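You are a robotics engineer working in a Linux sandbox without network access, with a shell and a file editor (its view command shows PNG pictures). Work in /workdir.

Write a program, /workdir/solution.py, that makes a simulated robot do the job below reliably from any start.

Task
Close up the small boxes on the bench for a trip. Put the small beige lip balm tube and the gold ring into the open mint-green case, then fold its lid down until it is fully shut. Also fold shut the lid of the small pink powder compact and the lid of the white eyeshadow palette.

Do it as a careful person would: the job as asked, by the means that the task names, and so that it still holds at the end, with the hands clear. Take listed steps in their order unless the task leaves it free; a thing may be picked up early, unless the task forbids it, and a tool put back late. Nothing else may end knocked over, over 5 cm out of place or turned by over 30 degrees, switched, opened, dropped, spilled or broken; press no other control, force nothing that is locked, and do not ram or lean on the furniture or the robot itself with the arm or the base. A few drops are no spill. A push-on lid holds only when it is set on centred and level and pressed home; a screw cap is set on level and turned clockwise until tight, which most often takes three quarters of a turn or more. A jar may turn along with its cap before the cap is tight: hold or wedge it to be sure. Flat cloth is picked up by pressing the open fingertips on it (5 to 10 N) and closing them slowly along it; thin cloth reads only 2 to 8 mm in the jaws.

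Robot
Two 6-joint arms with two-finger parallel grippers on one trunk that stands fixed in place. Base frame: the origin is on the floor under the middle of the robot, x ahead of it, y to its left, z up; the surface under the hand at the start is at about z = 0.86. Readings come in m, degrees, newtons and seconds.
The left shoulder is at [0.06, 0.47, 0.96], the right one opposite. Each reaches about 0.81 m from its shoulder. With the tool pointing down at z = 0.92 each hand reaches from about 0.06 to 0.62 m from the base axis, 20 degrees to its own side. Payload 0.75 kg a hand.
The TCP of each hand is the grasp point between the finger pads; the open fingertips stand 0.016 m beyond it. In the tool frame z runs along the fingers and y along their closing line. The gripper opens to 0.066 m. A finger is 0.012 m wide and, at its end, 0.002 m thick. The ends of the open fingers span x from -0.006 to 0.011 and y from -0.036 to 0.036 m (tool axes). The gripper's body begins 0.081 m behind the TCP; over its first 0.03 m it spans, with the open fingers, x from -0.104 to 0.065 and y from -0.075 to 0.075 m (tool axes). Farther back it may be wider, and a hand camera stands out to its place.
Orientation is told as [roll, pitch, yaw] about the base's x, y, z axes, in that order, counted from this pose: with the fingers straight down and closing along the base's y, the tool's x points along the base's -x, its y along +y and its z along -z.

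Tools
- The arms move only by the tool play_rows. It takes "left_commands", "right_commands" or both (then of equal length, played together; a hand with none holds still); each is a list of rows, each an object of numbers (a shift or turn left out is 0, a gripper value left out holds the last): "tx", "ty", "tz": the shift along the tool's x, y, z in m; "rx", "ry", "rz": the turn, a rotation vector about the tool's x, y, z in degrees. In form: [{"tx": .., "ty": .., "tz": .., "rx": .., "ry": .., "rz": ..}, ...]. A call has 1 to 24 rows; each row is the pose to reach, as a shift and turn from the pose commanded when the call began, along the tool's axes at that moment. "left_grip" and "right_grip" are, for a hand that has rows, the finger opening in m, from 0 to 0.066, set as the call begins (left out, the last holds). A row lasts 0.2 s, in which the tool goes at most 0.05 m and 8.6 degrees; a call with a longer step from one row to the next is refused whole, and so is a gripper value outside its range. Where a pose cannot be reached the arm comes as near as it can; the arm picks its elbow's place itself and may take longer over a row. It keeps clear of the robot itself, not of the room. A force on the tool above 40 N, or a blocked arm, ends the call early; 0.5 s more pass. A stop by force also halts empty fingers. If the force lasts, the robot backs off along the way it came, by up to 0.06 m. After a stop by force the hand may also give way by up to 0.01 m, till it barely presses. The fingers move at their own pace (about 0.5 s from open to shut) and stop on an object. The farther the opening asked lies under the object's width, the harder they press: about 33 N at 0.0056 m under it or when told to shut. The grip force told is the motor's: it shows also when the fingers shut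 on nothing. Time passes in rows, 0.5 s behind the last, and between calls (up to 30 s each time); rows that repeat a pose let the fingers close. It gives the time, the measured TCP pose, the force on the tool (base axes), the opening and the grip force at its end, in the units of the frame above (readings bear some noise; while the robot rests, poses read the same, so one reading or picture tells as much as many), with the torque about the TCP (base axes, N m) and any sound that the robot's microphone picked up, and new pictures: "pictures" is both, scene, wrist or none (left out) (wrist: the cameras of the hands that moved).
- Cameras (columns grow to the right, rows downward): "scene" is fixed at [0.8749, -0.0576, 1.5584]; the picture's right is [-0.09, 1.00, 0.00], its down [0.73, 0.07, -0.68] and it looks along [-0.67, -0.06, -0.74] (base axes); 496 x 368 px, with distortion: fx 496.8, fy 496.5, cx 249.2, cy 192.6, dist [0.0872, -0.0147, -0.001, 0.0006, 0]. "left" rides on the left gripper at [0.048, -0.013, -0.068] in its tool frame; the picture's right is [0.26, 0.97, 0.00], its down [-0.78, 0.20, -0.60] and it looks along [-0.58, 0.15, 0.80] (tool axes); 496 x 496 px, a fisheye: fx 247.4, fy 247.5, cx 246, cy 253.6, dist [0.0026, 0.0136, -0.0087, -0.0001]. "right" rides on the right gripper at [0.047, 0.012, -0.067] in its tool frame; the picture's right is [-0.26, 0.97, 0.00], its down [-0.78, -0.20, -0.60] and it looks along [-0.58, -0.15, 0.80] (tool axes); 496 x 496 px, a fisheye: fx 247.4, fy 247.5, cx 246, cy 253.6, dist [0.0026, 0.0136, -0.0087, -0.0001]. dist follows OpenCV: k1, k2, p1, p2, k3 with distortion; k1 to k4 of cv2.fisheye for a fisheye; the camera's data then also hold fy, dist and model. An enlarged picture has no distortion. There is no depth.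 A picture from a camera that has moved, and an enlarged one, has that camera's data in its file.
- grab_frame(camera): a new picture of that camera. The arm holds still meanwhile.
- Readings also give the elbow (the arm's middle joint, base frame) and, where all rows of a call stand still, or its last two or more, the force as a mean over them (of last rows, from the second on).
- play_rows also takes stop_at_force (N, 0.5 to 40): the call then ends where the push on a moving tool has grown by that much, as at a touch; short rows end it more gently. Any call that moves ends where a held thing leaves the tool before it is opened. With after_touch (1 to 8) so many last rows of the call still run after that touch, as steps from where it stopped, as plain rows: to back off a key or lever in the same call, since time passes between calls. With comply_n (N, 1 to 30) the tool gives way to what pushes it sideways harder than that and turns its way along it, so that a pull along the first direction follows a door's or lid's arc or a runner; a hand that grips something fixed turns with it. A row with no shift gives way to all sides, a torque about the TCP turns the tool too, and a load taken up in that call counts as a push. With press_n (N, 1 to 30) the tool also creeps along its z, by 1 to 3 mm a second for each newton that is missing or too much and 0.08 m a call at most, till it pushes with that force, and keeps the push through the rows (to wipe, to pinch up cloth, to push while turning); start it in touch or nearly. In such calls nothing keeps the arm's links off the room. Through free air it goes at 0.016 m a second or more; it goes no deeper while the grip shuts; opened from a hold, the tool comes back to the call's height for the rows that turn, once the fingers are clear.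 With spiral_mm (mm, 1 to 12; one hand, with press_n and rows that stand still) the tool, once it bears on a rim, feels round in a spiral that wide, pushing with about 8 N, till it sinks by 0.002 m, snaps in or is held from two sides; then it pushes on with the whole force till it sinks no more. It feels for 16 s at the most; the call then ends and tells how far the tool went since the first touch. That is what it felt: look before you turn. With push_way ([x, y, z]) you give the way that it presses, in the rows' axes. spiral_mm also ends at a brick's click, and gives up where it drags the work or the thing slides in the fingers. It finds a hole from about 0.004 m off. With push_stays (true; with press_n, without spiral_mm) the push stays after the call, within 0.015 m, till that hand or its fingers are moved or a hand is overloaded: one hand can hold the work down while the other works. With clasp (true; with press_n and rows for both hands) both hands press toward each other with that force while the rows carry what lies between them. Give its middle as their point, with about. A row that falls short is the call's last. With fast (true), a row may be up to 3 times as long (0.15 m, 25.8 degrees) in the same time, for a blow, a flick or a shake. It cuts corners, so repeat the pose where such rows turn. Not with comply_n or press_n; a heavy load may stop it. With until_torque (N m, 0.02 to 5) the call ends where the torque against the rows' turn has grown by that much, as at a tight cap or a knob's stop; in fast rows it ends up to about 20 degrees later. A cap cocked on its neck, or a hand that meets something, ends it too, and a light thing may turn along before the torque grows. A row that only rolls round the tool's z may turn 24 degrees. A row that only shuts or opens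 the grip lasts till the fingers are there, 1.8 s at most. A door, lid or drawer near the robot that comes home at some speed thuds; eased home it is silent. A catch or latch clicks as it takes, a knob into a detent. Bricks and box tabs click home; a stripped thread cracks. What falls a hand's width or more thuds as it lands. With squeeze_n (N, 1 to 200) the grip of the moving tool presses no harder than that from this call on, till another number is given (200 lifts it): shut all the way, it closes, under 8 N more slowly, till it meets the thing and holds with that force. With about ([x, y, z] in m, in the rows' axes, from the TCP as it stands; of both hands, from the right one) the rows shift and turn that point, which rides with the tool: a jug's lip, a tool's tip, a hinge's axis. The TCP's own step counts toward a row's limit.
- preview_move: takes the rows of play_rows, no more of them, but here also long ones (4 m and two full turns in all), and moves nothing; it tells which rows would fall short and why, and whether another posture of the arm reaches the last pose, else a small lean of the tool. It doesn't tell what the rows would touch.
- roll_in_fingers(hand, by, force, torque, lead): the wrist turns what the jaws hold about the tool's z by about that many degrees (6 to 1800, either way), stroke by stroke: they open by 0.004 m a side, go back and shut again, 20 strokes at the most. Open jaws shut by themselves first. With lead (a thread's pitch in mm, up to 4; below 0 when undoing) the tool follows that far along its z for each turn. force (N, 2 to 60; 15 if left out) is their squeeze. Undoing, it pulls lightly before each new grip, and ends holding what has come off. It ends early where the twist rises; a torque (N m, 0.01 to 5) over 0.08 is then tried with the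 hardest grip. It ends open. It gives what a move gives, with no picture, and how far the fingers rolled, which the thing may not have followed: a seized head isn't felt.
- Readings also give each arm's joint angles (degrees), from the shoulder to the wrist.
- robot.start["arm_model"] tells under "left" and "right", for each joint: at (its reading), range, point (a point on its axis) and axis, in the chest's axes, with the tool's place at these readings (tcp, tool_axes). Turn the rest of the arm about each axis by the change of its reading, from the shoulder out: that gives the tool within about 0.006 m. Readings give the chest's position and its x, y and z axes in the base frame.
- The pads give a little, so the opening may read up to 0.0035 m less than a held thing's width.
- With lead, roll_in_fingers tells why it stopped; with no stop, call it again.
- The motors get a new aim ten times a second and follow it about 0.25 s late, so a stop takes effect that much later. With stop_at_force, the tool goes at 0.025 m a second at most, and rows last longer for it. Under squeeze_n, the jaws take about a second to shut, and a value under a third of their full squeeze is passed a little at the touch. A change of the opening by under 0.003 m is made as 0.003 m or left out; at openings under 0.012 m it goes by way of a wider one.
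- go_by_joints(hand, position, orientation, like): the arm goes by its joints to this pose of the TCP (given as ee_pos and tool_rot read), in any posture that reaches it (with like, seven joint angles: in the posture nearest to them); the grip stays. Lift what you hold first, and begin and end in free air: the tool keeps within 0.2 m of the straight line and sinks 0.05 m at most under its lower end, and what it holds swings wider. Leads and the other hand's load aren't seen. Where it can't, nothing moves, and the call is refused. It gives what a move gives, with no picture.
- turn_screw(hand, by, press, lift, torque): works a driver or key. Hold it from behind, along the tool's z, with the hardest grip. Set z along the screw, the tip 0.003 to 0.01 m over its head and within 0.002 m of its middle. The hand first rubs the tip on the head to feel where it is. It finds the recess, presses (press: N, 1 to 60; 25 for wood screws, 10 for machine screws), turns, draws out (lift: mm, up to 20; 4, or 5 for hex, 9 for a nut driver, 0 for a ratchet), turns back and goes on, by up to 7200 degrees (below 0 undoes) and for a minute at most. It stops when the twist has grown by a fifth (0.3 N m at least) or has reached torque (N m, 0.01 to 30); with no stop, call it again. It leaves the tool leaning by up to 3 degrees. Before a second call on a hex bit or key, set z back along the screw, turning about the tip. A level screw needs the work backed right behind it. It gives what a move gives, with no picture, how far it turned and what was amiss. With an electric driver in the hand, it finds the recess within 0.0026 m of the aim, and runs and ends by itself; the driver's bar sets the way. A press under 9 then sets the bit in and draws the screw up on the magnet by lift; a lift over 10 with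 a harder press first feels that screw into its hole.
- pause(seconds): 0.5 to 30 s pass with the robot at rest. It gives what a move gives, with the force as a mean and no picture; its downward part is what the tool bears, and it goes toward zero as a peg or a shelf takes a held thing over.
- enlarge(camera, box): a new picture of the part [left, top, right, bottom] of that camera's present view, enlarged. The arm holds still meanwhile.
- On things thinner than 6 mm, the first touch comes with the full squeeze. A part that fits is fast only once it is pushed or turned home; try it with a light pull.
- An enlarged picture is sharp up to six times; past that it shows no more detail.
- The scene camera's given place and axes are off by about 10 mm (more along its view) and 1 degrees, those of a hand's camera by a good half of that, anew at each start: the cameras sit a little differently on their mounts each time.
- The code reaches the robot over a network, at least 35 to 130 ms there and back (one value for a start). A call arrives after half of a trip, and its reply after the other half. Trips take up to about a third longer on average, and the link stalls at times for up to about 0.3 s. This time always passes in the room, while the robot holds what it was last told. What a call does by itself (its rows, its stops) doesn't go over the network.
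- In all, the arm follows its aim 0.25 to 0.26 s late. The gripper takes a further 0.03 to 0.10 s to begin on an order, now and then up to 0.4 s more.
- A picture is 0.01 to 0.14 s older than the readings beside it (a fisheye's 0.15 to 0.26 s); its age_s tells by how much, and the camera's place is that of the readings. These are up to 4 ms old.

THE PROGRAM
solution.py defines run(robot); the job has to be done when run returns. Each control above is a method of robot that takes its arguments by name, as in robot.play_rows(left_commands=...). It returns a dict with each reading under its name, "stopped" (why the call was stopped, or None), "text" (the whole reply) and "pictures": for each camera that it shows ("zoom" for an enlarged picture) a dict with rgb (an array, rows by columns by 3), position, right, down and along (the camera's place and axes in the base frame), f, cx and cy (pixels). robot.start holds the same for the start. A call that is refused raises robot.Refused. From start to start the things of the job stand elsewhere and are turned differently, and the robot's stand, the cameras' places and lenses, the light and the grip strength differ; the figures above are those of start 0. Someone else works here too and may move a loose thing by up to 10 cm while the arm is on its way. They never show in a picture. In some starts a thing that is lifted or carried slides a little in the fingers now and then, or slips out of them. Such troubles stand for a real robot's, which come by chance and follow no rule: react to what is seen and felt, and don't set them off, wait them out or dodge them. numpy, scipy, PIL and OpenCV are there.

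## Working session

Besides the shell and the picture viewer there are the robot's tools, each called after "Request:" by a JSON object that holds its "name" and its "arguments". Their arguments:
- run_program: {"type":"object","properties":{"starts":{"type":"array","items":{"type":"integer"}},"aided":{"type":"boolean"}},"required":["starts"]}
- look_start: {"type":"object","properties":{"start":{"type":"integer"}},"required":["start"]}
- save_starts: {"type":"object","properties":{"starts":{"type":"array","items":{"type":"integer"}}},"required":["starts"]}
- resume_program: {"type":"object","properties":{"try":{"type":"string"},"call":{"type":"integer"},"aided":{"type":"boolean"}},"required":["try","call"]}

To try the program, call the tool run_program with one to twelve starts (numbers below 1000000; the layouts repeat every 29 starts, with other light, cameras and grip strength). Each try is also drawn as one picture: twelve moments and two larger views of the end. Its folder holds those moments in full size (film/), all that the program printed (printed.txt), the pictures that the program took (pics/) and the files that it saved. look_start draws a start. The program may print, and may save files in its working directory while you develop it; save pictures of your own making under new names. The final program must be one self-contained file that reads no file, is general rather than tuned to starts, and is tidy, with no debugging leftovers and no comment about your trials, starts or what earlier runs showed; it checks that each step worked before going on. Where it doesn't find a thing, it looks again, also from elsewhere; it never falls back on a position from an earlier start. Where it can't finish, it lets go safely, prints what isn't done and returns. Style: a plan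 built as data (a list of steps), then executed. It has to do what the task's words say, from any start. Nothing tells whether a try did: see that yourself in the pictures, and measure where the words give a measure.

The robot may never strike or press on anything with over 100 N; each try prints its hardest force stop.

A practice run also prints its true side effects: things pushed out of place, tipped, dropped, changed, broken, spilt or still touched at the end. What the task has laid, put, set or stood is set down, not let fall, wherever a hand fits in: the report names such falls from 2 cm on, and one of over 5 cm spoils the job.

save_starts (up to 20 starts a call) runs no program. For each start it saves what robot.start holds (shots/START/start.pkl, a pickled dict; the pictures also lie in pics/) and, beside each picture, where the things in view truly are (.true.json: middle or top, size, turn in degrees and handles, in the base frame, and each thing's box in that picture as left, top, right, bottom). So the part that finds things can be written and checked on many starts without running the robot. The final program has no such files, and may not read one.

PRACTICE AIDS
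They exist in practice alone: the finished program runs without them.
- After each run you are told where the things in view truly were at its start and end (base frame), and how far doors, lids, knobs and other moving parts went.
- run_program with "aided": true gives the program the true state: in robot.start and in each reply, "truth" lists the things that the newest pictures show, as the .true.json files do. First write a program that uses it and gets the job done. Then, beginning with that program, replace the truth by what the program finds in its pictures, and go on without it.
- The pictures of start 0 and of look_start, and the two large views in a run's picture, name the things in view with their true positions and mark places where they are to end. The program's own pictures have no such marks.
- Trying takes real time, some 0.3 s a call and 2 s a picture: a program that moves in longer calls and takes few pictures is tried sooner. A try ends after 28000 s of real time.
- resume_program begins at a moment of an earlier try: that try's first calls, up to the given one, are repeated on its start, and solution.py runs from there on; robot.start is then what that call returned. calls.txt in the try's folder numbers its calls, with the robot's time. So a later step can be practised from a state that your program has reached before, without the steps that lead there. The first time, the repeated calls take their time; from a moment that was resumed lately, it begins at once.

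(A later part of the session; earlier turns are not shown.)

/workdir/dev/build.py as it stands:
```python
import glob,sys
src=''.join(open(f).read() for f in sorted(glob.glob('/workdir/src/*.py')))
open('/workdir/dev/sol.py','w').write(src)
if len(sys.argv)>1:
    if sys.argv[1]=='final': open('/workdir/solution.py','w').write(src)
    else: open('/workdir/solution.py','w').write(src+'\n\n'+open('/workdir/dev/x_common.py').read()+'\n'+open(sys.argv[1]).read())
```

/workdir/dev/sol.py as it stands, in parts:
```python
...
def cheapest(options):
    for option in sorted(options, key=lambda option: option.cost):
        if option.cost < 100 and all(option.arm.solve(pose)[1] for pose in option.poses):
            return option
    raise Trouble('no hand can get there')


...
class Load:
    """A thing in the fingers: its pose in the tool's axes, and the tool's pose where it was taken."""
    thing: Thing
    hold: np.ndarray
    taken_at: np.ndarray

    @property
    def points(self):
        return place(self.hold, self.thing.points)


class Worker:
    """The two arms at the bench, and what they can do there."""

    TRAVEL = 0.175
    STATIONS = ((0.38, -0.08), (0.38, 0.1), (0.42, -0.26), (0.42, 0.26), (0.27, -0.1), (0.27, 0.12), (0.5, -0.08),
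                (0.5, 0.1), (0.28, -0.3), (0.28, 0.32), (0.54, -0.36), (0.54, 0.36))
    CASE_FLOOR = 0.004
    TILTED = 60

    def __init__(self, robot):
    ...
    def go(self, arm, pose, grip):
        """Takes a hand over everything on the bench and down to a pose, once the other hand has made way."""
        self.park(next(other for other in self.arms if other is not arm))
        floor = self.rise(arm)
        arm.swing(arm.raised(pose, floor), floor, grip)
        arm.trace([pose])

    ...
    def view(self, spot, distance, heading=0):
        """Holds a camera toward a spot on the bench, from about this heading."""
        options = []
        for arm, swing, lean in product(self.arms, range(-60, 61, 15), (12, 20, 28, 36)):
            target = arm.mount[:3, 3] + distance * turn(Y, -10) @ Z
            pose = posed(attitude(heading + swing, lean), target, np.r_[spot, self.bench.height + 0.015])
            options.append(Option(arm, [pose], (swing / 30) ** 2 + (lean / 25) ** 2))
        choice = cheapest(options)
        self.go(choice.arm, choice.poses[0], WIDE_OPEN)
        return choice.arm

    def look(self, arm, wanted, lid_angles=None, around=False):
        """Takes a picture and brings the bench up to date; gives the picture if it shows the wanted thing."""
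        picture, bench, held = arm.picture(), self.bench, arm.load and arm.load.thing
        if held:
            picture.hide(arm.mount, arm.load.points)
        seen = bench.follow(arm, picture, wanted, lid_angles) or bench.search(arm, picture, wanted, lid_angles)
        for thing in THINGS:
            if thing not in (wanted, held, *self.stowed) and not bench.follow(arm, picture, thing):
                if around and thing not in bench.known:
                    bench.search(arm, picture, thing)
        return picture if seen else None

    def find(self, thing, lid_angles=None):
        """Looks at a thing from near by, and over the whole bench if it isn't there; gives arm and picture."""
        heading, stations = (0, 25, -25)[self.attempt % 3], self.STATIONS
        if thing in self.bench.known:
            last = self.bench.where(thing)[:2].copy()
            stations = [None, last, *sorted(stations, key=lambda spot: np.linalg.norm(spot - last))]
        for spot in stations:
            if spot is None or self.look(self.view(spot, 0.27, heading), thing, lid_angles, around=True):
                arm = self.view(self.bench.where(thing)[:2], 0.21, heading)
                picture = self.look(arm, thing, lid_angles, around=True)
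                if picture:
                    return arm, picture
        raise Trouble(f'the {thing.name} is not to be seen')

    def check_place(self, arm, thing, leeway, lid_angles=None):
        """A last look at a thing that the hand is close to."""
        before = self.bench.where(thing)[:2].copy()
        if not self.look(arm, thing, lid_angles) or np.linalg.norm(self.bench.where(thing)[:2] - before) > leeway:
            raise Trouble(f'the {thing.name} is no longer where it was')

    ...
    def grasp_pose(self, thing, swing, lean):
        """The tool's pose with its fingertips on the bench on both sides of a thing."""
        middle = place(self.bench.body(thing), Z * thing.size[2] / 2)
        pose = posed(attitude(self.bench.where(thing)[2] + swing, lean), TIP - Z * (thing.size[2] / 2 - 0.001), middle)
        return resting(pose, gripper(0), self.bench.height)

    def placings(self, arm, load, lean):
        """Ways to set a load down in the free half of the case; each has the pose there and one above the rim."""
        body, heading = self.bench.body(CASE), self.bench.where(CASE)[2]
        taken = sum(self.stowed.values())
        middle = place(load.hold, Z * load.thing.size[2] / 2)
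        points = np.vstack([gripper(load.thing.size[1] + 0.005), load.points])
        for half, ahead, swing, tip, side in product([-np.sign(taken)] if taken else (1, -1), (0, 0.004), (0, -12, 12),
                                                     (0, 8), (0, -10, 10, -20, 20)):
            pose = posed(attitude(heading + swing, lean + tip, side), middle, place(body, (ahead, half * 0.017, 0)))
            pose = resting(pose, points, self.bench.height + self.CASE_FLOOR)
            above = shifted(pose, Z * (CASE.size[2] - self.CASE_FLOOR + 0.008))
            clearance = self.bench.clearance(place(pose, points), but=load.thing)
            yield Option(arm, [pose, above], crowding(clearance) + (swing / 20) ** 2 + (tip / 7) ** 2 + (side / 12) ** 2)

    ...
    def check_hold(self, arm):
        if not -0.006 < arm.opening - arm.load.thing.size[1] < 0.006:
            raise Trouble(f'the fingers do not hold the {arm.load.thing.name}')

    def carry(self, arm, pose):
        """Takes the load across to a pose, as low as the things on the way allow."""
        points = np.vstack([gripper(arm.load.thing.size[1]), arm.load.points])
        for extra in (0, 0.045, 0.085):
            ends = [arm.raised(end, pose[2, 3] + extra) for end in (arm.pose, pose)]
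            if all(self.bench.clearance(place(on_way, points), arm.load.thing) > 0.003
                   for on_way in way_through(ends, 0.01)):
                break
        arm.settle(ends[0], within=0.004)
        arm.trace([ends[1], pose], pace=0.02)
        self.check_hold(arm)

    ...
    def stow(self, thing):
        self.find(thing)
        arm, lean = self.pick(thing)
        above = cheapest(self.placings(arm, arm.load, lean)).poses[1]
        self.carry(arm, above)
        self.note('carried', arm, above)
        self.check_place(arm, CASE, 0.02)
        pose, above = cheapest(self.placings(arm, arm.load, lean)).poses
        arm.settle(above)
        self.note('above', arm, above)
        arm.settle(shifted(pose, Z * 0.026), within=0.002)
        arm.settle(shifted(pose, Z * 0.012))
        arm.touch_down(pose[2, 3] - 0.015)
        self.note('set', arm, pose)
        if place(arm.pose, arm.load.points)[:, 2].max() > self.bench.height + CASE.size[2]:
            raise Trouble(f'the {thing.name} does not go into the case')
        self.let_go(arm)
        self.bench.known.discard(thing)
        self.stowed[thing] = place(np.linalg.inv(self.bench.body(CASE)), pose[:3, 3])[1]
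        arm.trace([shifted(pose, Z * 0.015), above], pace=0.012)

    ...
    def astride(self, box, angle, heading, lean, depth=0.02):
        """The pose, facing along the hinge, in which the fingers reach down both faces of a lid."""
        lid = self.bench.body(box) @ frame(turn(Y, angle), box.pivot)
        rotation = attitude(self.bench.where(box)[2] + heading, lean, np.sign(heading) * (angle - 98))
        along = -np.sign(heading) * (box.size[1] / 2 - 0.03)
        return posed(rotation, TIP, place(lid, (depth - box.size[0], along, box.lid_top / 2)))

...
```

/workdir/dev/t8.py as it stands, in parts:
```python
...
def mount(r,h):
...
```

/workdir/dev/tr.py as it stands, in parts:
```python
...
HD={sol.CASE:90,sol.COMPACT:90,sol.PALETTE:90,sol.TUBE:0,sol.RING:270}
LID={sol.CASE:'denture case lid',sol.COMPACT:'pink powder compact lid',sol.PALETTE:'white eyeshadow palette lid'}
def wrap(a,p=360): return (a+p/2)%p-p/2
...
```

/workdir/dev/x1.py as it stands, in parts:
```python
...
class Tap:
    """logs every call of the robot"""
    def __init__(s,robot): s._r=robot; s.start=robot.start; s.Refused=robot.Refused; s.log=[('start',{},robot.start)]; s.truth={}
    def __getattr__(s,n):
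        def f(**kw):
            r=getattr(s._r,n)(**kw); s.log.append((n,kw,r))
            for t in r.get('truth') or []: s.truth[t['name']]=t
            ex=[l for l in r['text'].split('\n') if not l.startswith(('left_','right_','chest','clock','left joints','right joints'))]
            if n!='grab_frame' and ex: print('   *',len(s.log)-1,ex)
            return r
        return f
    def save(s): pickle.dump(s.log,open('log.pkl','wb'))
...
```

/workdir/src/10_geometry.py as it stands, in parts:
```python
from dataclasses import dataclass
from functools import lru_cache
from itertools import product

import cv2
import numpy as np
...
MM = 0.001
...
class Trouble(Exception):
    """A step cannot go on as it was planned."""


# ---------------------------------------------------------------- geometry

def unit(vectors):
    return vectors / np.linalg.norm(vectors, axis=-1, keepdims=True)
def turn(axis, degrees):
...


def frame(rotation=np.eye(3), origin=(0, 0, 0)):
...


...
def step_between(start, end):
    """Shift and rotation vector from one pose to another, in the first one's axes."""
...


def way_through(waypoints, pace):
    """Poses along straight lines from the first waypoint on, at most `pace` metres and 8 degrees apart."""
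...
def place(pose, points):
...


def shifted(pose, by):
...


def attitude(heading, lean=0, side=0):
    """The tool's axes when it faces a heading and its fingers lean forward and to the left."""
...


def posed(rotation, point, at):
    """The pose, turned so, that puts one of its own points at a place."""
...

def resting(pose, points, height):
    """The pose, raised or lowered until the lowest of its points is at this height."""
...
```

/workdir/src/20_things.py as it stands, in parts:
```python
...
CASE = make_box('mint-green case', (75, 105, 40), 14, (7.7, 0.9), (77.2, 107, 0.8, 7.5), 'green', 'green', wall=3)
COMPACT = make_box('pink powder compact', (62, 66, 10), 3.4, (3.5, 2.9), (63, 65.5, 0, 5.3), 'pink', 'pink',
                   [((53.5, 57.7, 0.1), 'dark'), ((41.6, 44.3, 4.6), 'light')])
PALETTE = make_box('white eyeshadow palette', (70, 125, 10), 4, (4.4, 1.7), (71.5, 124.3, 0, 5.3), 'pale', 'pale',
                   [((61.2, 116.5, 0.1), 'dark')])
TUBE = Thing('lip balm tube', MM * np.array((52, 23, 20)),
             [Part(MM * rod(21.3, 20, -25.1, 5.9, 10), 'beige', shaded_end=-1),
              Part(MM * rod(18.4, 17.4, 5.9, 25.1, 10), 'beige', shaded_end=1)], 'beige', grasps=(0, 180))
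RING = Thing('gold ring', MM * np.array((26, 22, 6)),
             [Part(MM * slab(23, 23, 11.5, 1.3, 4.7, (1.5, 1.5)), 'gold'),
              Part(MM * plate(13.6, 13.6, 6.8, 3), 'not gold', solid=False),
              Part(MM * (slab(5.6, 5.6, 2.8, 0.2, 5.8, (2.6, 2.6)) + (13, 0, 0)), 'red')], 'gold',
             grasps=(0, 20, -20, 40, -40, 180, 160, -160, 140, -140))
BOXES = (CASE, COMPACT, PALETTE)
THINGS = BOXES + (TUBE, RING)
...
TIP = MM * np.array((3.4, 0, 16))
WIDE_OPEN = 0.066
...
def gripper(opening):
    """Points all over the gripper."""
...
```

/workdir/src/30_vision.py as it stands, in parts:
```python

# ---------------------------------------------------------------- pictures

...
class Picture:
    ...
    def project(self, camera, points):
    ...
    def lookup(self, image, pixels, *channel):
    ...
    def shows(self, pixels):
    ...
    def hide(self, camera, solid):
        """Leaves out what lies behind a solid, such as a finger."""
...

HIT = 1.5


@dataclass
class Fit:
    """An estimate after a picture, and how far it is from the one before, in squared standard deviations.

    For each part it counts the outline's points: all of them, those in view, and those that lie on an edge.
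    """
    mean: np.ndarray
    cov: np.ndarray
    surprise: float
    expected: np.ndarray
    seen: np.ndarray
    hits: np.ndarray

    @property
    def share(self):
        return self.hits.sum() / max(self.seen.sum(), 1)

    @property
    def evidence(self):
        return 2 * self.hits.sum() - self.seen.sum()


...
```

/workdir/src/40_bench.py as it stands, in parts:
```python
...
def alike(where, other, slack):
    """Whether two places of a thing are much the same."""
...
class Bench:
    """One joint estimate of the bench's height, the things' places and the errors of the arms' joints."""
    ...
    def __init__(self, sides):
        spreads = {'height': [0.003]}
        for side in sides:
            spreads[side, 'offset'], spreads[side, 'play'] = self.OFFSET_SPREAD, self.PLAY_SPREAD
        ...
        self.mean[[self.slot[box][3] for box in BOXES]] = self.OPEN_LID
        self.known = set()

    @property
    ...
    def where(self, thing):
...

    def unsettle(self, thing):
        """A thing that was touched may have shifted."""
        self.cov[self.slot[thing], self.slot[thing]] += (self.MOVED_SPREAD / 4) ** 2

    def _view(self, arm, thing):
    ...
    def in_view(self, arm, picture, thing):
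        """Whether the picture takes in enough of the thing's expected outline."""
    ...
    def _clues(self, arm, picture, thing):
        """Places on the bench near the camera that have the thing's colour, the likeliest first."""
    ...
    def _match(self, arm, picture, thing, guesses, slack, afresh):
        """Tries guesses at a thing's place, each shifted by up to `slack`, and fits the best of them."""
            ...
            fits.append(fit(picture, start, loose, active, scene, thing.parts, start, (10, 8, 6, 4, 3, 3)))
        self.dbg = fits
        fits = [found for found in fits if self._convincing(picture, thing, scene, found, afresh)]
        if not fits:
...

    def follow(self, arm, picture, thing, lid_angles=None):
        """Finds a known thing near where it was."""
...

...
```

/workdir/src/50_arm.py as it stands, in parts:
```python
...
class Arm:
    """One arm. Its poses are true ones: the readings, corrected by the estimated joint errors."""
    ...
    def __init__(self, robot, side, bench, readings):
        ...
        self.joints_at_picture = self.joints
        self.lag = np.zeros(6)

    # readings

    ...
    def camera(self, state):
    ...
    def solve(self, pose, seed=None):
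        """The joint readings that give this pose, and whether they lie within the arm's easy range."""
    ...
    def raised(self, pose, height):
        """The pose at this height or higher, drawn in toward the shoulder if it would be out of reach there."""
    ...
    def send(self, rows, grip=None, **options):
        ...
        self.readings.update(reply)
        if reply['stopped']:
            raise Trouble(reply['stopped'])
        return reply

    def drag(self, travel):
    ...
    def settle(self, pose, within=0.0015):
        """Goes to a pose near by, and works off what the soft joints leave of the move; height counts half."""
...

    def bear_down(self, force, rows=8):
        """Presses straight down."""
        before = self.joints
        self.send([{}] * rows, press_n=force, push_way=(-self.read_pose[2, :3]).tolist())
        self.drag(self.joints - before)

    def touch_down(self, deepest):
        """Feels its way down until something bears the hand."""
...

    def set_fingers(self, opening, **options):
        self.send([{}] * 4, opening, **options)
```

View /workdir/dev/m.png

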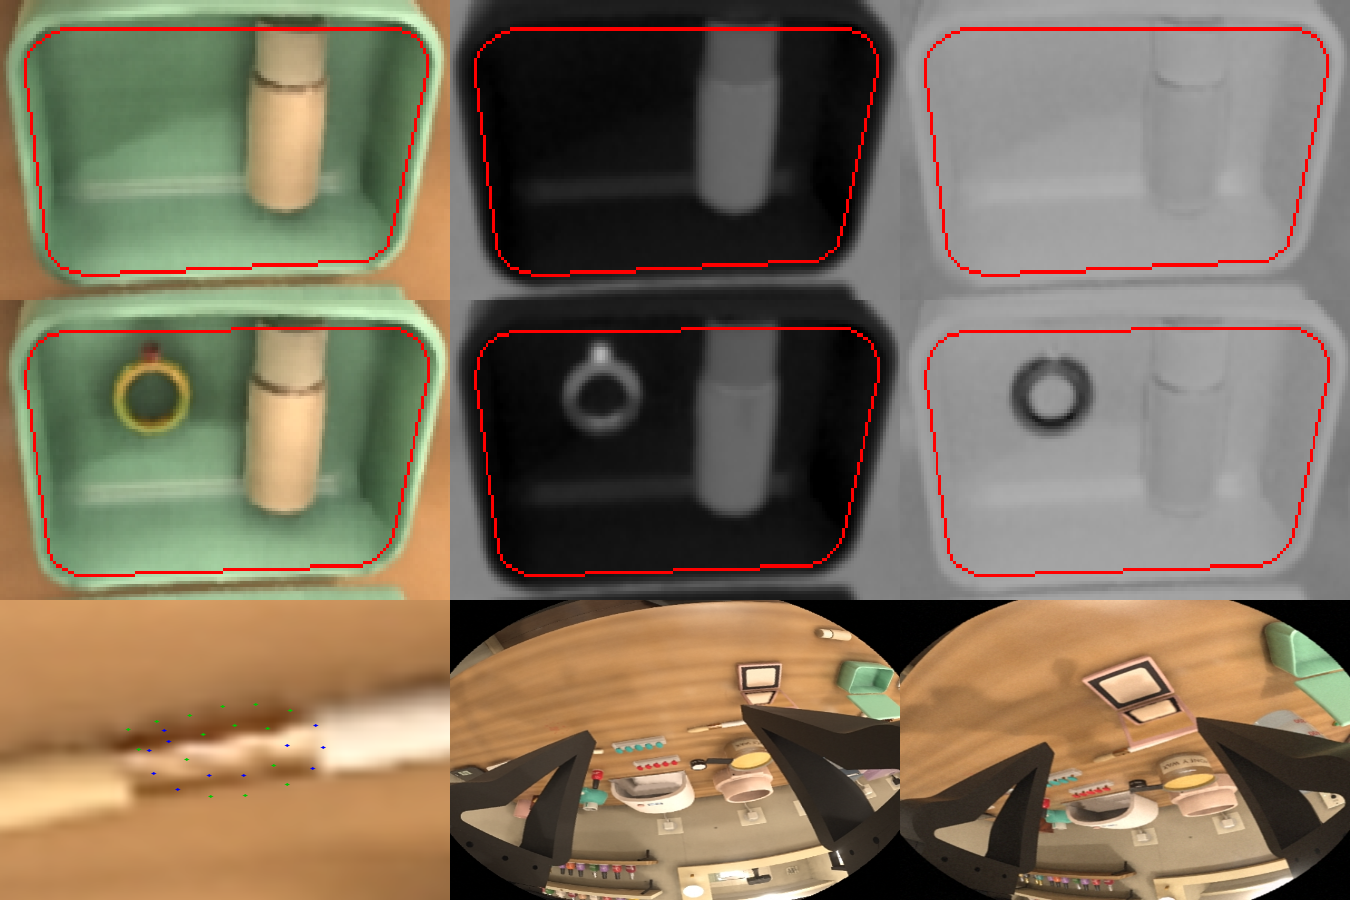

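```bash
cd /workdir; cat > src/00_head.py <<'E'
"""Puts the lip balm tube and the ring into the case, then shuts the case, the compact and the palette.

The things are found by fitting their outlines to the hand cameras' pictures. The same fits tell how far the arms'
joints are from their readings, and every contact is preceded by a look from the posture in which it is made.
"""
E
python3 - <<'E'
p='src/10_geometry.py'; s=open(p).read()
s=s.replace("from dataclasses import dataclass\n","from contextlib import suppress\nfrom dataclasses import dataclass\n").replace("from itertools import product\n","from itertools import product\nfrom typing import Callable\n")
s=s.replace('''    """A step cannot go on as it was planned."""
''','''    """A step cannot go on as it was planned."""


class OutOfReach(Trouble):
    """Neither hand can take the poses that are needed."""
''')
open(p,'w').write(s)

p='src/30_vision.py'; s=open(p).read()
s=s.replace("HIT = 1.5\n\n\n","").replace("< HIT)","< 1.5)")
open(p,'w').write(s)

p='src/40_bench.py'; s=open(p).read()
s=s.replace("        self.dbg = fits\n","")
a=s.index("    def follow(")
s=s[:a]+'''    def follow(self, arm, picture, thing):
        """Finds a known thing near where it was."""
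        if thing not in self.known or not self.in_view(arm, picture, thing):
            return False
        guesses = [self.where(thing) + (0, 0, swing, 0) for swing in (0, -8, 8)]
        return self._match(arm, picture, thing, guesses, 0.02, afresh=False)

    def search(self, arm, picture, thing):
        """Finds a thing anywhere in the picture. A shut box hides its hinge, so that is taken to face as it did."""
        heading, lid = self.where(thing)[2:]
        swings = range(-30, 31, 10) if thing in BOXES and lid < 15 else range(0, 360, 15)
        lids = (3, 30, 60, self.OPEN_LID) if thing in BOXES and thing in self.touched else (lid,)
        guesses = [np.r_[spot, heading + swing, angle]
                   for spot, swing, angle in product(self._clues(arm, picture, thing), swings, lids)]
        return self._match(arm, picture, thing, guesses, 0.45 * thing.size[:2].max(), afresh=True)

    def contents(self, arm, picture):
        """The things that show in the open case, by how their colours differ from its green, and their y in it."""
        grid = np.array([(x, y, 0) for x in range(-31, 32) for y in range(-46, 47) if abs(x) + abs(y) < 68])
        pixels = picture.project(arm.camera(self.mean), place(self.body(CASE), MM * grid + Z * CASE.size[2]))
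        red, blue = (picture.lookup(image, pixels) for image in (picture.redness, picture.blueness))
        shown = picture.shows(pixels)
        red, blue = red - np.median(red), blue - np.median(blue)
        signs = ((TUBE, shown & (red > 0.26) & (blue > -0.1), 300), (RING, shown & (blue < -0.18), 35))
        return {thing: MM * grid[mask, 1].mean() for thing, mask, least_area in signs if mask.sum() > least_area}
'''
s=s.replace("        self.known = set()\n","        self.known, self.touched = set(), set()\n")
s=s.replace('''    def unsettle(self, thing):
        """A thing that was touched may have shifted."""
        self.cov[self.slot[thing], self.slot[thing]] += (self.MOVED_SPREAD / 4) ** 2
''','''    def unsettle(self, box, lid_angle):
        """Takes note that a box is being handled: its lid goes to about this angle, and it may shift."""
        slot = self.slot[box]
        self.mean[slot[3]] = lid_angle
        self.cov[slot, slot] += (self.MOVED_SPREAD / (4, 4, 4, 2)) ** 2
        self.touched.add(box)
''')
s=s.replace("if thing in BOXES and thing in self.touched else","if thing in self.touched else")
open(p,'w').write(s)

p='src/50_arm.py'; s=open(p).read()
s=s.replace("""        self.lag = np.zeros(6)
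""","""        self.lag = np.zeros(6)
        self.clicks = 0
""")
s=s.replace("""        if reply['stopped']:
            raise Trouble(reply['stopped'])
        return reply
""","""        self.clicks += 'click' in str(reply.get('heard'))
        if reply['stopped']:
            raise Trouble(reply['stopped'])
""")
a=s.index("    def touch_down("); b=s.index("    def set_fingers(")
s=s[:a]+'''    def touch_down(self, pose):
        """Comes down to about this pose, feeling for what bears the hand there; tells how much higher that is."""
        self.settle(shifted(pose, Z * 0.012))
        self.trace([shifted(self.pose, Z * -0.004)])
        height = np.inf
        while height - self.pose[2, 3] > 0.0015:
            height = self.pose[2, 3]
            self.bear_down(3)
            if self.pose[2, 3] < pose[2, 3] - 0.01:
                raise Trouble('nothing is where the hand was to touch down')
        return self.pose[2, 3] - pose[2, 3]

'''+s[b:]
s=s.replace('''    def bear_down(self, force, rows=8):''','''    def bear_down(self, force):''').replace("[{}] * rows","[{}] * 8")
s=s.replace('''    @property
    def read_pose(self):''','''    @property
    def holds(self):
        return self.load is not None and abs(self.opening - self.load.thing.size[1]) < 0.006

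    @property
    def read_pose(self):''')
open(p,'w').write(s)
E
cat > src/60_work.py <<'E'

# ---------------------------------------------------------------- the work

@dataclass
class Option:
    """One way to do something: an arm, the poses that it takes, how much speaks against it, and its settings."""
    arm: Arm
    poses: list
    awkwardness: float
    how: tuple = ()

    @property
    def cost(self):
        return self.awkwardness + max(map(self.arm.strain, self.poses))


def cheapest(options):
    for option in sorted(options, key=lambda option: option.cost):
        if option.cost < 100 and all(option.arm.solve(pose)[1] for pose in option.poses):
            return option
    raise OutOfReach('no hand can get there')


@dataclass
class Load:
    """A thing in the fingers: its pose in the tool's axes, and the tool's pose where it was taken."""
    thing: Thing
    hold: np.ndarray
    taken_at: np.ndarray

    @property
    def points(self):
        return place(self.hold, self.thing.points)


class Worker:
    """The two arms at the bench, and what they can do there."""

    TRAVEL = 0.175
    STATIONS = ((0.38, -0.08), (0.38, 0.1), (0.42, -0.26), (0.42, 0.26), (0.27, -0.1), (0.27, 0.12), (0.5, -0.08),
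                (0.5, 0.1), (0.28, -0.3), (0.28, 0.32), (0.54, -0.36), (0.54, 0.36))
    CASE_FLOOR = 0.004
    TILTED_LID, RESTING_LID = 60, 3
    PRESSES = (8, 12, 16, 19, 22, 25, 28, 30)

    def __init__(self, robot):
        readings = dict(robot.start)
        self.bench = Bench(('left', 'right'))
        self.arms = [Arm(robot, side, self.bench, readings) for side in ('left', 'right')]
        for arm in self.arms:
            arm.picture(robot.start['pictures'][arm.side])
        self.stowed, self.latched = {}, set()
        self.attempt = 0

    # getting about

    def crowding(self, pose, points, but):
        """A cost for how near these points of a hand in this pose come to the things on the bench."""
        clearance = self.bench.clearance(place(pose, points), but)
        return (max(0.008 - clearance, 0) / 0.003) ** 2 + 100 * (clearance < -0.003)

    def rise(self, arm):
        floor = self.bench.height + self.TRAVEL
        if arm.pose[2, 3] < floor - 0.01:
            arm.trace([arm.raised(arm.pose, floor)])
        return floor

    def park(self, arm):
        pose = frame(attitude(0), (arm.shoulder[0] + 0.22, 0.9 * arm.shoulder[1], self.bench.height + 0.24))
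        if np.linalg.norm(arm.pose[:3, 3] - pose[:3, 3]) > 0.05:
            arm.swing(pose, self.rise(arm), WIDE_OPEN)

    def go(self, arm, pose, grip):
        """Takes a hand over everything on the bench and down to a pose, once the other hand has made way."""
        self.park(next(other for other in self.arms if other is not arm))
        floor = self.rise(arm)
        arm.swing(arm.raised(pose, floor), floor, grip)
        arm.trace([pose])

    def recover(self):
        """Sets down what is still held where it came from, and takes the hands up and out of everything."""
        for arm in self.arms:
            if arm.holds:
                with suppress(Trouble):
                    self.carry(arm, shifted(arm.load.taken_at, Z * 0.045))
                    arm.touch_down(arm.load.taken_at)
            with suppress(Trouble):
                if arm.opening < 0.03:
                    self.let_go(arm)
                self.rise(arm)

    # looking

    def view(self, spot, distance, heading):
        """Holds a camera toward a spot on the bench, from about this heading."""
        options = []
        for arm, swing, lean in product(self.arms, range(-60, 61, 15), (12, 20, 28, 36)):
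            target = arm.mount[:3, 3] + distance * turn(Y, -10) @ Z
            pose = posed(attitude(heading + swing, lean), target, np.r_[spot, self.bench.height + 0.015])
            options.append(Option(arm, [pose], (swing / 30) ** 2 + (lean / 25) ** 2))
        choice = cheapest(options)
        self.go(choice.arm, choice.poses[0], WIDE_OPEN)
        return choice.arm

    def look(self, arm, wanted, around=False):
        """Takes a picture and brings the bench up to date; gives the picture if it shows the wanted thing."""
        picture, bench, held = arm.picture(), self.bench, arm.load and arm.load.thing
        if held:
            picture.hide(arm.mount, arm.load.points)
        seen = bench.follow(arm, picture, wanted) or bench.search(arm, picture, wanted)
        for thing in THINGS:
            if thing not in (wanted, held, *self.stowed) and not bench.follow(arm, picture, thing):
                if around and thing not in bench.known:
                    bench.search(arm, picture, thing)
        return picture if seen else None

    def find(self, thing):
        """Looks at a thing from near by, and over the whole bench if it isn't there; gives arm and picture."""
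        heading, stations = (0, 35, -35)[self.attempt % 3], self.STATIONS
        if thing in self.bench.known:
            last = self.bench.where(thing)[:2].copy()
            stations = [None, last, *sorted(stations, key=lambda spot: np.linalg.norm(spot - last))]
        for spot in stations:
            with suppress(OutOfReach):
                if spot is None or self.look(self.view(spot, 0.27, heading), thing, around=True):
                    arm = self.view(self.bench.where(thing)[:2], 0.21, heading)
                    picture = self.look(arm, thing, around=True)
                    if picture:
                        return arm, picture
        raise Trouble(f'the {thing.name} is not to be seen')

    def check_place(self, arm, thing, leeway):
        """A last look at a thing that the hand is close to."""
        before = self.bench.where(thing).copy()
        if not self.look(arm, thing) or not alike(self.bench.where(thing), before, leeway):
            raise Trouble(f'the {thing.name} is not where it was')

    # putting things into the case

    def grasp_pose(self, thing, swing, lean):
        """The tool's pose with its fingertips on the bench on both sides of a thing."""
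        middle = place(self.bench.body(thing), Z * thing.size[2] / 2)
        pose = posed(attitude(self.bench.where(thing)[2] + swing, lean), TIP - Z * (thing.size[2] / 2 - 0.001), middle)
        return resting(pose, gripper(0), self.bench.height)

    def placings(self, arm, load, lean):
        """Ways to set a load down in the free half of the case; each has the pose there and one above the rim."""
        body, heading = self.bench.body(CASE), self.bench.where(CASE)[2]
        taken = sum(self.stowed.values())
        middle = place(load.hold, Z * load.thing.size[2] / 2)
        points = np.vstack([gripper(load.thing.size[1] + 0.005), load.points])
        for half, ahead, swing, tip, side in product([-np.sign(taken)] if taken else (1, -1), (0, 0.004), (0, -12, 12),
                                                     (0, 8), (0, -10, 10, -20, 20)):
            pose = posed(attitude(heading + swing, lean + tip, side), middle, place(body, (ahead, half * 0.017, 0)))
            pose = resting(pose, points, self.bench.height + self.CASE_FLOOR)
            above = shifted(pose, Z * (CASE.size[2] - self.CASE_FLOOR + 0.008))
            askew = (swing / 20) ** 2 + (tip / 7) ** 2 + (side / 12) ** 2
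            yield Option(arm, [pose, above], askew + self.crowding(pose, points, but=load.thing))

    def grasps(self, thing, opening):
        """Ways to take a thing, rated also by how well it then goes into the case."""
        for arm, lean in product(self.arms, (12, 18, 24)):
            pose = self.grasp_pose(thing, 0, lean)
            load = Load(thing, np.linalg.inv(pose) @ self.bench.body(thing), pose)
            later = min(option.cost for option in self.placings(arm, load, lean))
            for swing in thing.grasps:
                pose = self.grasp_pose(thing, swing, lean)
                turning = 1 - np.cos(np.radians(self.bench.where(thing)[2] + swing - self.bench.where(CASE)[2]))
                cost = later + turning + (lean / 24) ** 2 + self.crowding(pose, gripper(opening), but=thing)
                yield Option(arm, [pose, shifted(pose, Z * 0.06)], cost, (swing, lean))

    def pick(self, thing):
        """Takes a thing off the bench; gives the arm and the lean of its fingers."""
        opening = thing.size[1] + 0.026
        choice = cheapest(self.grasps(thing, opening))
        arm = choice.arm
        self.go(arm, choice.poses[1], WIDE_OPEN)
        self.check_place(arm, thing, 0.03)
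        arm.settle(shifted(self.grasp_pose(thing, *choice.how), Z * 0.028), within=0.003)
        self.check_place(arm, thing, 0.012)
        pose = self.grasp_pose(thing, *choice.how)
        arm.set_fingers(opening)
        if arm.touch_down(pose) > 0.01:
            raise Trouble(f'the fingers do not get down beside the {thing.name}')
        arm.set_fingers(0, squeeze_n=15)
        arm.set_fingers(0)
        arm.load = Load(thing, np.linalg.inv(pose) @ self.bench.body(thing), pose)
        self.check_hold(arm)
        return arm, choice.how[1]

    def check_hold(self, arm):
        if not arm.holds:
            raise Trouble(f'the fingers do not hold the {arm.load.thing.name}')

    def carry(self, arm, pose):
        """Takes the load across to a pose, as low as the things on the way allow."""
        points = np.vstack([gripper(arm.load.thing.size[1]), arm.load.points])
        for extra in (0, 0.045, 0.085):
            ends = [arm.raised(end, pose[2, 3] + extra) for end in (arm.pose, pose)]
            if all(self.bench.clearance(place(on_way, points), but=arm.load.thing) > 0.003
                   for on_way in way_through(ends, 0.01)):
                break
        arm.settle(ends[0], within=0.004)
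        arm.trace([ends[1], pose], pace=0.02)
        self.check_hold(arm)

    def let_go(self, arm):
        arm.load = None
        arm.set_fingers(max(arm.opening + 0.008, 0.03), squeeze_n=200)

    def stow(self, thing):
        self.find(thing)
        arm, lean = self.pick(thing)
        self.carry(arm, cheapest(self.placings(arm, arm.load, lean)).poses[1])
        self.check_place(arm, CASE, 0.02)
        pose, above = cheapest(self.placings(arm, arm.load, lean)).poses
        arm.settle(above)
        arm.settle(shifted(pose, Z * 0.026), within=0.002)
        arm.touch_down(pose)
        if place(arm.pose, arm.load.points)[:, 2].max() > self.bench.height + CASE.size[2]:
            raise Trouble(f'the {thing.name} does not go into the case')
        self.let_go(arm)
        self.bench.known.discard(thing)
        arm.trace([shifted(pose, Z * 0.015), above], pace=0.012)

    def is_stowed(self, thing):
        self.stowed = self.bench.contents(*self.find(CASE))
        self.bench.known -= set(self.stowed)
        return thing in self.stowed

    # shutting lids

    def astride(self, box, angle, heading, lean, depth=0.02):
        """The pose, facing along the hinge, in which the fingers reach down both faces of a lid."""
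        lid = self.bench.body(box) @ frame(turn(Y, angle), box.pivot)
        rotation = attitude(self.bench.where(box)[2] + heading, lean, np.sign(heading) * (angle - 95))
        along = -np.sign(heading) * (box.size[1] / 2 - 0.03)
        return posed(rotation, TIP, place(lid, (depth - box.size[0], along, box.lid_top / 2)))

    def tilt(self, box):
        """Leads a lid past the upright between the fingers. Pushed from behind, a light box would slide instead."""
        angle, options = self.bench.where(box)[3], []
        for arm, *how in product(self.arms, (90, -90), (10, 20, 30, 40)):
            poses = [self.astride(box, angle, *how, depth=-0.025), self.astride(box, angle, *how),
                     self.astride(box, self.TILTED_LID, *how)]
            crowding = max(self.crowding(pose, gripper(0.03), but=box) for pose in poses)
            options.append(Option(arm, poses, (how[1] / 20) ** 2 + crowding, how))
        choice = cheapest(options)
        arm, how = choice.arm, choice.how
        self.go(arm, choice.poses[0], WIDE_OPEN)
        self.check_place(arm, box, 0.02)
        angle = self.bench.where(box)[3]
        arm.set_fingers(0.03)
        arm.settle(self.astride(box, angle, *how, depth=-0.01), within=0.003)
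        self.bench.unsettle(box, self.TILTED_LID)
        arm.settle(self.astride(box, angle, *how), within=0.002)
        arm.set_fingers(box.lid_top + 0.001)
        for angles in np.array_split(np.linspace(angle, self.TILTED_LID, 9)[1:], 2):
            arm.trace([self.astride(box, angle, *how) for angle in angles], pace=0.007)
        arm.set_fingers(0.03)
        arm.trace([self.astride(box, self.TILTED_LID, *how, depth=-0.025)], pace=0.012)

    def on_lid(self, box, angle, heading, lean, gap=0.0):
        """The pose in which the shut fingers just touch the back of a lid near its free edge."""
        lid = self.bench.body(box) @ frame(turn(Y, angle), box.pivot)
        rotation = attitude(self.bench.where(box)[2] + heading, lean)
        pose = posed(rotation, TIP, place(lid, (0.012 - box.size[0], 0, box.lid_top)))
        points = place(np.linalg.inv(lid) @ pose, gripper(0))
        over_lid = (points[:, 0] > -box.size[0] - 0.003) & (np.abs(points[:, 1]) < box.size[1] / 2)
        return shifted(pose, lid[:3, 2] * (box.lid_top + gap - points[over_lid, 2].min()))

    def reach_over(self, box):
        """Brings shut fingers over the back of a lid; gives the arm, and the hand's heading and lean."""
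        options = []
        for arm, heading, lean in product(self.arms, range(-60, 61, 15), (10, 17, 24, 31)):
            above = shifted(self.on_lid(box, self.bench.where(box)[3], heading, lean, gap=0.01), Z * 0.03)
            poses = [above, self.on_lid(box, 0, heading, lean)]
            crowding = max(self.crowding(pose, gripper(0), but=box) for pose in poses)
            options.append(Option(arm, poses, (heading / 40) ** 2 + (lean / 25) ** 2 + crowding, (heading, lean)))
        choice = cheapest(options)
        self.go(choice.arm, choice.poses[0], 0)
        self.check_place(choice.arm, box, 0.02)
        return choice.arm, choice.how

    def fold(self, arm, box, how):
        """Leads a lid down along its arc till it rests on the catch."""
        angle = self.bench.where(box)[3]
        behind = self.on_lid(box, angle, *how, gap=0.01)
        arm.settle(shifted(behind, Z * 0.025), within=0.003)
        self.bench.unsettle(box, self.RESTING_LID)
        arm.settle(behind, within=0.002)
        for angles in np.array_split(np.linspace(angle, self.RESTING_LID + 1, 15), 3):
            arm.trace([self.on_lid(box, angle, *how) for angle in angles], pace=0.007)
        arm.trace([shifted(arm.pose, Z * 0.035)], pace=0.012)
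        self.check_place(arm, box, 0.02)

    def press(self, arm, box, how):
        """Presses a lid harder and harder near its free edge, till the catch clicks."""
        pose, clicks = self.on_lid(box, self.RESTING_LID, *how), arm.clicks
        self.bench.unsettle(box, 0)
        if arm.touch_down(pose) > 0.012:
            raise Trouble(f'something keeps the lid of the {box.name} up')
        for force in self.PRESSES:
            if arm.clicks == clicks:
                arm.bear_down(force)
        arm.trace([shifted(pose, Z * 0.035)], pace=0.012)

    def shut(self, box):
        if self.bench.where(box)[3] > self.TILTED_LID + 15:
            with suppress(OutOfReach):
                self.tilt(box)
        arm, how = self.reach_over(box)
        clicks = arm.clicks
        try:
            if self.bench.where(box)[3] > self.RESTING_LID + 7:
                self.fold(arm, box, how)
            if arm.clicks == clicks:
                self.press(arm, box, how)
        finally:
            if arm.clicks > clicks:
                self.latched.add(box)

    def is_shut(self, box):
        """Whether its catch was heard and its lid is seen to be down."""
        self.find(box)
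        return box in self.latched and self.bench.where(box)[3] < self.RESTING_LID + 1
E
cat > src/70_plan.py <<'E'


# ---------------------------------------------------------------- the plan

@dataclass
class Step:
    """What is to be done to a thing, how to see that it is, and what has to be in the case before."""
    task: str
    thing: Thing
    action: Callable
    check: Callable
    packed: tuple = ()


PLAN = [
    Step('put the lip balm tube into the case', TUBE, Worker.stow, Worker.is_stowed),
    Step('put the ring into the case', RING, Worker.stow, Worker.is_stowed),
    Step('shut the case', CASE, Worker.shut, Worker.is_shut, packed=(TUBE, RING)),
    Step('shut the powder compact', COMPACT, Worker.shut, Worker.is_shut),
    Step('shut the eyeshadow palette', PALETTE, Worker.shut, Worker.is_shut),
]
ATTEMPTS = 7


def carry_out(worker, step, refused):
    """Checks and acts by turns till the step is seen to be done."""
    if not all(thing in worker.stowed for thing in step.packed):
        return False
    for attempt in range(ATTEMPTS + 1):
        try:
            if step.check(worker, step.thing):
                return True
            if attempt < ATTEMPTS:
                worker.attempt = attempt
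                step.action(worker, step.thing)
        except (Trouble, refused) as trouble:
            print(f'{step.task}: {trouble}')
            worker.recover()
    return False


def run(robot):
    worker = Worker(robot)
    undone = [step.task for step in PLAN if not carry_out(worker, step, robot.Refused)]
    for arm in worker.arms:
        with suppress(Trouble):
            worker.park(arm)
    print('Not done: ' + '; '.join(undone) if undone else 'All done.')
E
cat > dev/x_common.py <<'E'
import pickle,time
class Tap:
    """logs every call of the robot"""
    def __init__(s,robot):
        s._r=robot; s.start=robot.start; s.Refused=robot.Refused; s.log=[('start',{},robot.start)]; s.truth={t['name']:t for t in robot.start.get('truth') or []}; s.lines=[]; s.home={}
    def say(s,t,loud=False):
        t=f'[{len(s.log)-1}] {t}'; s.lines.append(t)
        if loud: print(t)
    def __getattr__(s,n):
        def f(**kw):
            r=getattr(s._r,n)(**kw); s.log.append((n,kw,r))
            for t in r.get('truth') or []:
                s.truth[t['name']]=t
                if t['name'] in NAME.values():
                    c=np.array(t['centre']); h=s.home.setdefault(t['name'],c)
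                    if np.linalg.norm(c-h)>0.006: s.say(f'  truth: {t["name"]} {h} -> {c} yaw {t["yaw"]}'); s.home[t['name']]=c
            ex=[l[:150] for l in r['text'].split('\n') if l and not l.startswith(('left_','right_','chest','clock','left joints','right joints','taken'))]
            if ex: s.say(f'  * {ex}',ex!=['heard: click'])
            return r
        return f
    def save(s): pickle.dump(s.log,open('log.pkl','wb')); open('notes.txt','w').write('\n'.join(s.lines)+'\n')
np.set_printoptions(suppress=True,linewidth=200)
NAME={CASE:'denture case',COMPACT:'powder compact',PALETTE:'eyeshadow palette',TUBE:'lip balm tube',RING:'ring'}
LID={CASE:'denture case lid',COMPACT:'pink powder compact lid',PALETTE:'white eyeshadow palette lid'}
def wrap(a): return (a+180)%360-180
TAP=None
def patch(cls):
    def deco(f):
        old=getattr(cls,f.__name__); setattr(cls,f.__name__,lambda s,*a,**k:f(old,s,*a,**k))
    return deco
@patch(Bench)
def _convincing(old,s,picture,thing,scene,found,afresh):
    r=old(s,picture,thing,scene,found,afresh); s.__dict__.setdefault('dbg',[]).append((thing,found,afresh,r)); return r
@patch(Worker)
def look(old,s,arm,wanted,around=False):
    b=s.bench; b.dbg=[]; st=dict(side=arm.side,mean=b.mean.copy(),cov=b.cov.copy(),known=[THINGS.index(t) for t in b.known],touched=[THINGS.index(t) for t in b.touched],wanted=THINGS.index(wanted),jp=arm.joints_at_picture,mount=arm.mount,load=arm.load and (THINGS.index(arm.load.thing),arm.load.hold))
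    t0=time.process_time(); r=old(s,arm,wanted,around); TAP.log[-1][2]['state']=st
    fs=[(f.share,a) for t,f,a,ok in b.dbg if t is wanted and (ok or not r)]
    o=f'look {arm.side[0]} {NAME[wanted][:4]} {"ok" if r else "NO"} '+(f'{max(fs)[0]:.2f}{"F" if max(fs)[1] else ""}' if fs else '-')+f' {time.process_time()-t0:.0f}s h{(s.bench.height-.86)*1000:.1f}'
    for th in THINGS:
        t=TAP.truth.get(NAME[th])
        if th in s.bench.known and (th is wanted or THINGS.index(th) not in st['known']):
            w=s.bench.where(th); c=t['centre'] if t else (0,0); o+=f' |{NAME[th][:4]} {(w[0]-c[0])*1000:.0f} {(w[1]-c[1])*1000:.0f} h{wrap(w[2]):.0f}'+(f' lid {w[3]:.1f}/{TAP.truth.get(LID[th],{}).get("now")}' if th in LID else '')
    TAP.say(o); return r
@patch(Arm)
def trace(old,s,waypoints,pace=0.03,grip=None):
    p0=s.pose; old(s,waypoints,pace,grip)
    TAP.log[-1][2]['miss']=(np.round((waypoints[-1][:3,3]-p0[:3,3])*1000,1),np.round((s.pose[:3,3]-waypoints[-1][:3,3])*1000,1),np.linalg.norm(step_between(s.pose,waypoints[-1])[3:]).round(1))
@patch(Arm)
def touch_down(old,s,pose):
    r=old(s,pose); TAP.say(f'  down {s.side[0]} off {((s.pose-pose)[:3,3]*1000).round(1)} open {s.opening}'); return r
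@patch(Arm)
def bear_down(old,s,force):
    c=s.clicks
    try: old(s,force)
    finally:
        if force>3: TAP.say(f'  press {force} F {s.readings[s.side+"_wrist_force"]} {"CLICK" if s.clicks>c else ""}')
@patch(Worker)
def check_hold(old,s,arm): TAP.say(f'  hold {arm.opening}'); old(s,arm)
@patch(Worker)
def recover(old,s): import sys; TAP.say(f'TROUBLE {sys.exc_info()[1]}'); old(s)
@patch(Bench)
def contents(old,s,arm,picture):
    r=old(s,arm,picture); TAP.say(f'  contents { {NAME[t]:round(1000*y) for t,y in r.items()} }'); return r
_cheapest=cheapest
def cheapest(options):
    import sys
    c=_cheapest(options); who=sys._getframe(1).f_code.co_name
    if who!='view': TAP.say(f'  {who}: {c.arm.side[0]} {c.how} cost {c.cost:.1f} awk {c.awkwardness:.1f}')
    return c
_run=run
def run(robot):
    global TAP
    TAP=Tap(robot)
    try: _run(TAP)
    finally: TAP.save()
E
echo > dev/x0.py; python3 dev/build.py dev/x0.py; python3 -c "import solution"
```

```text
(no output)
```

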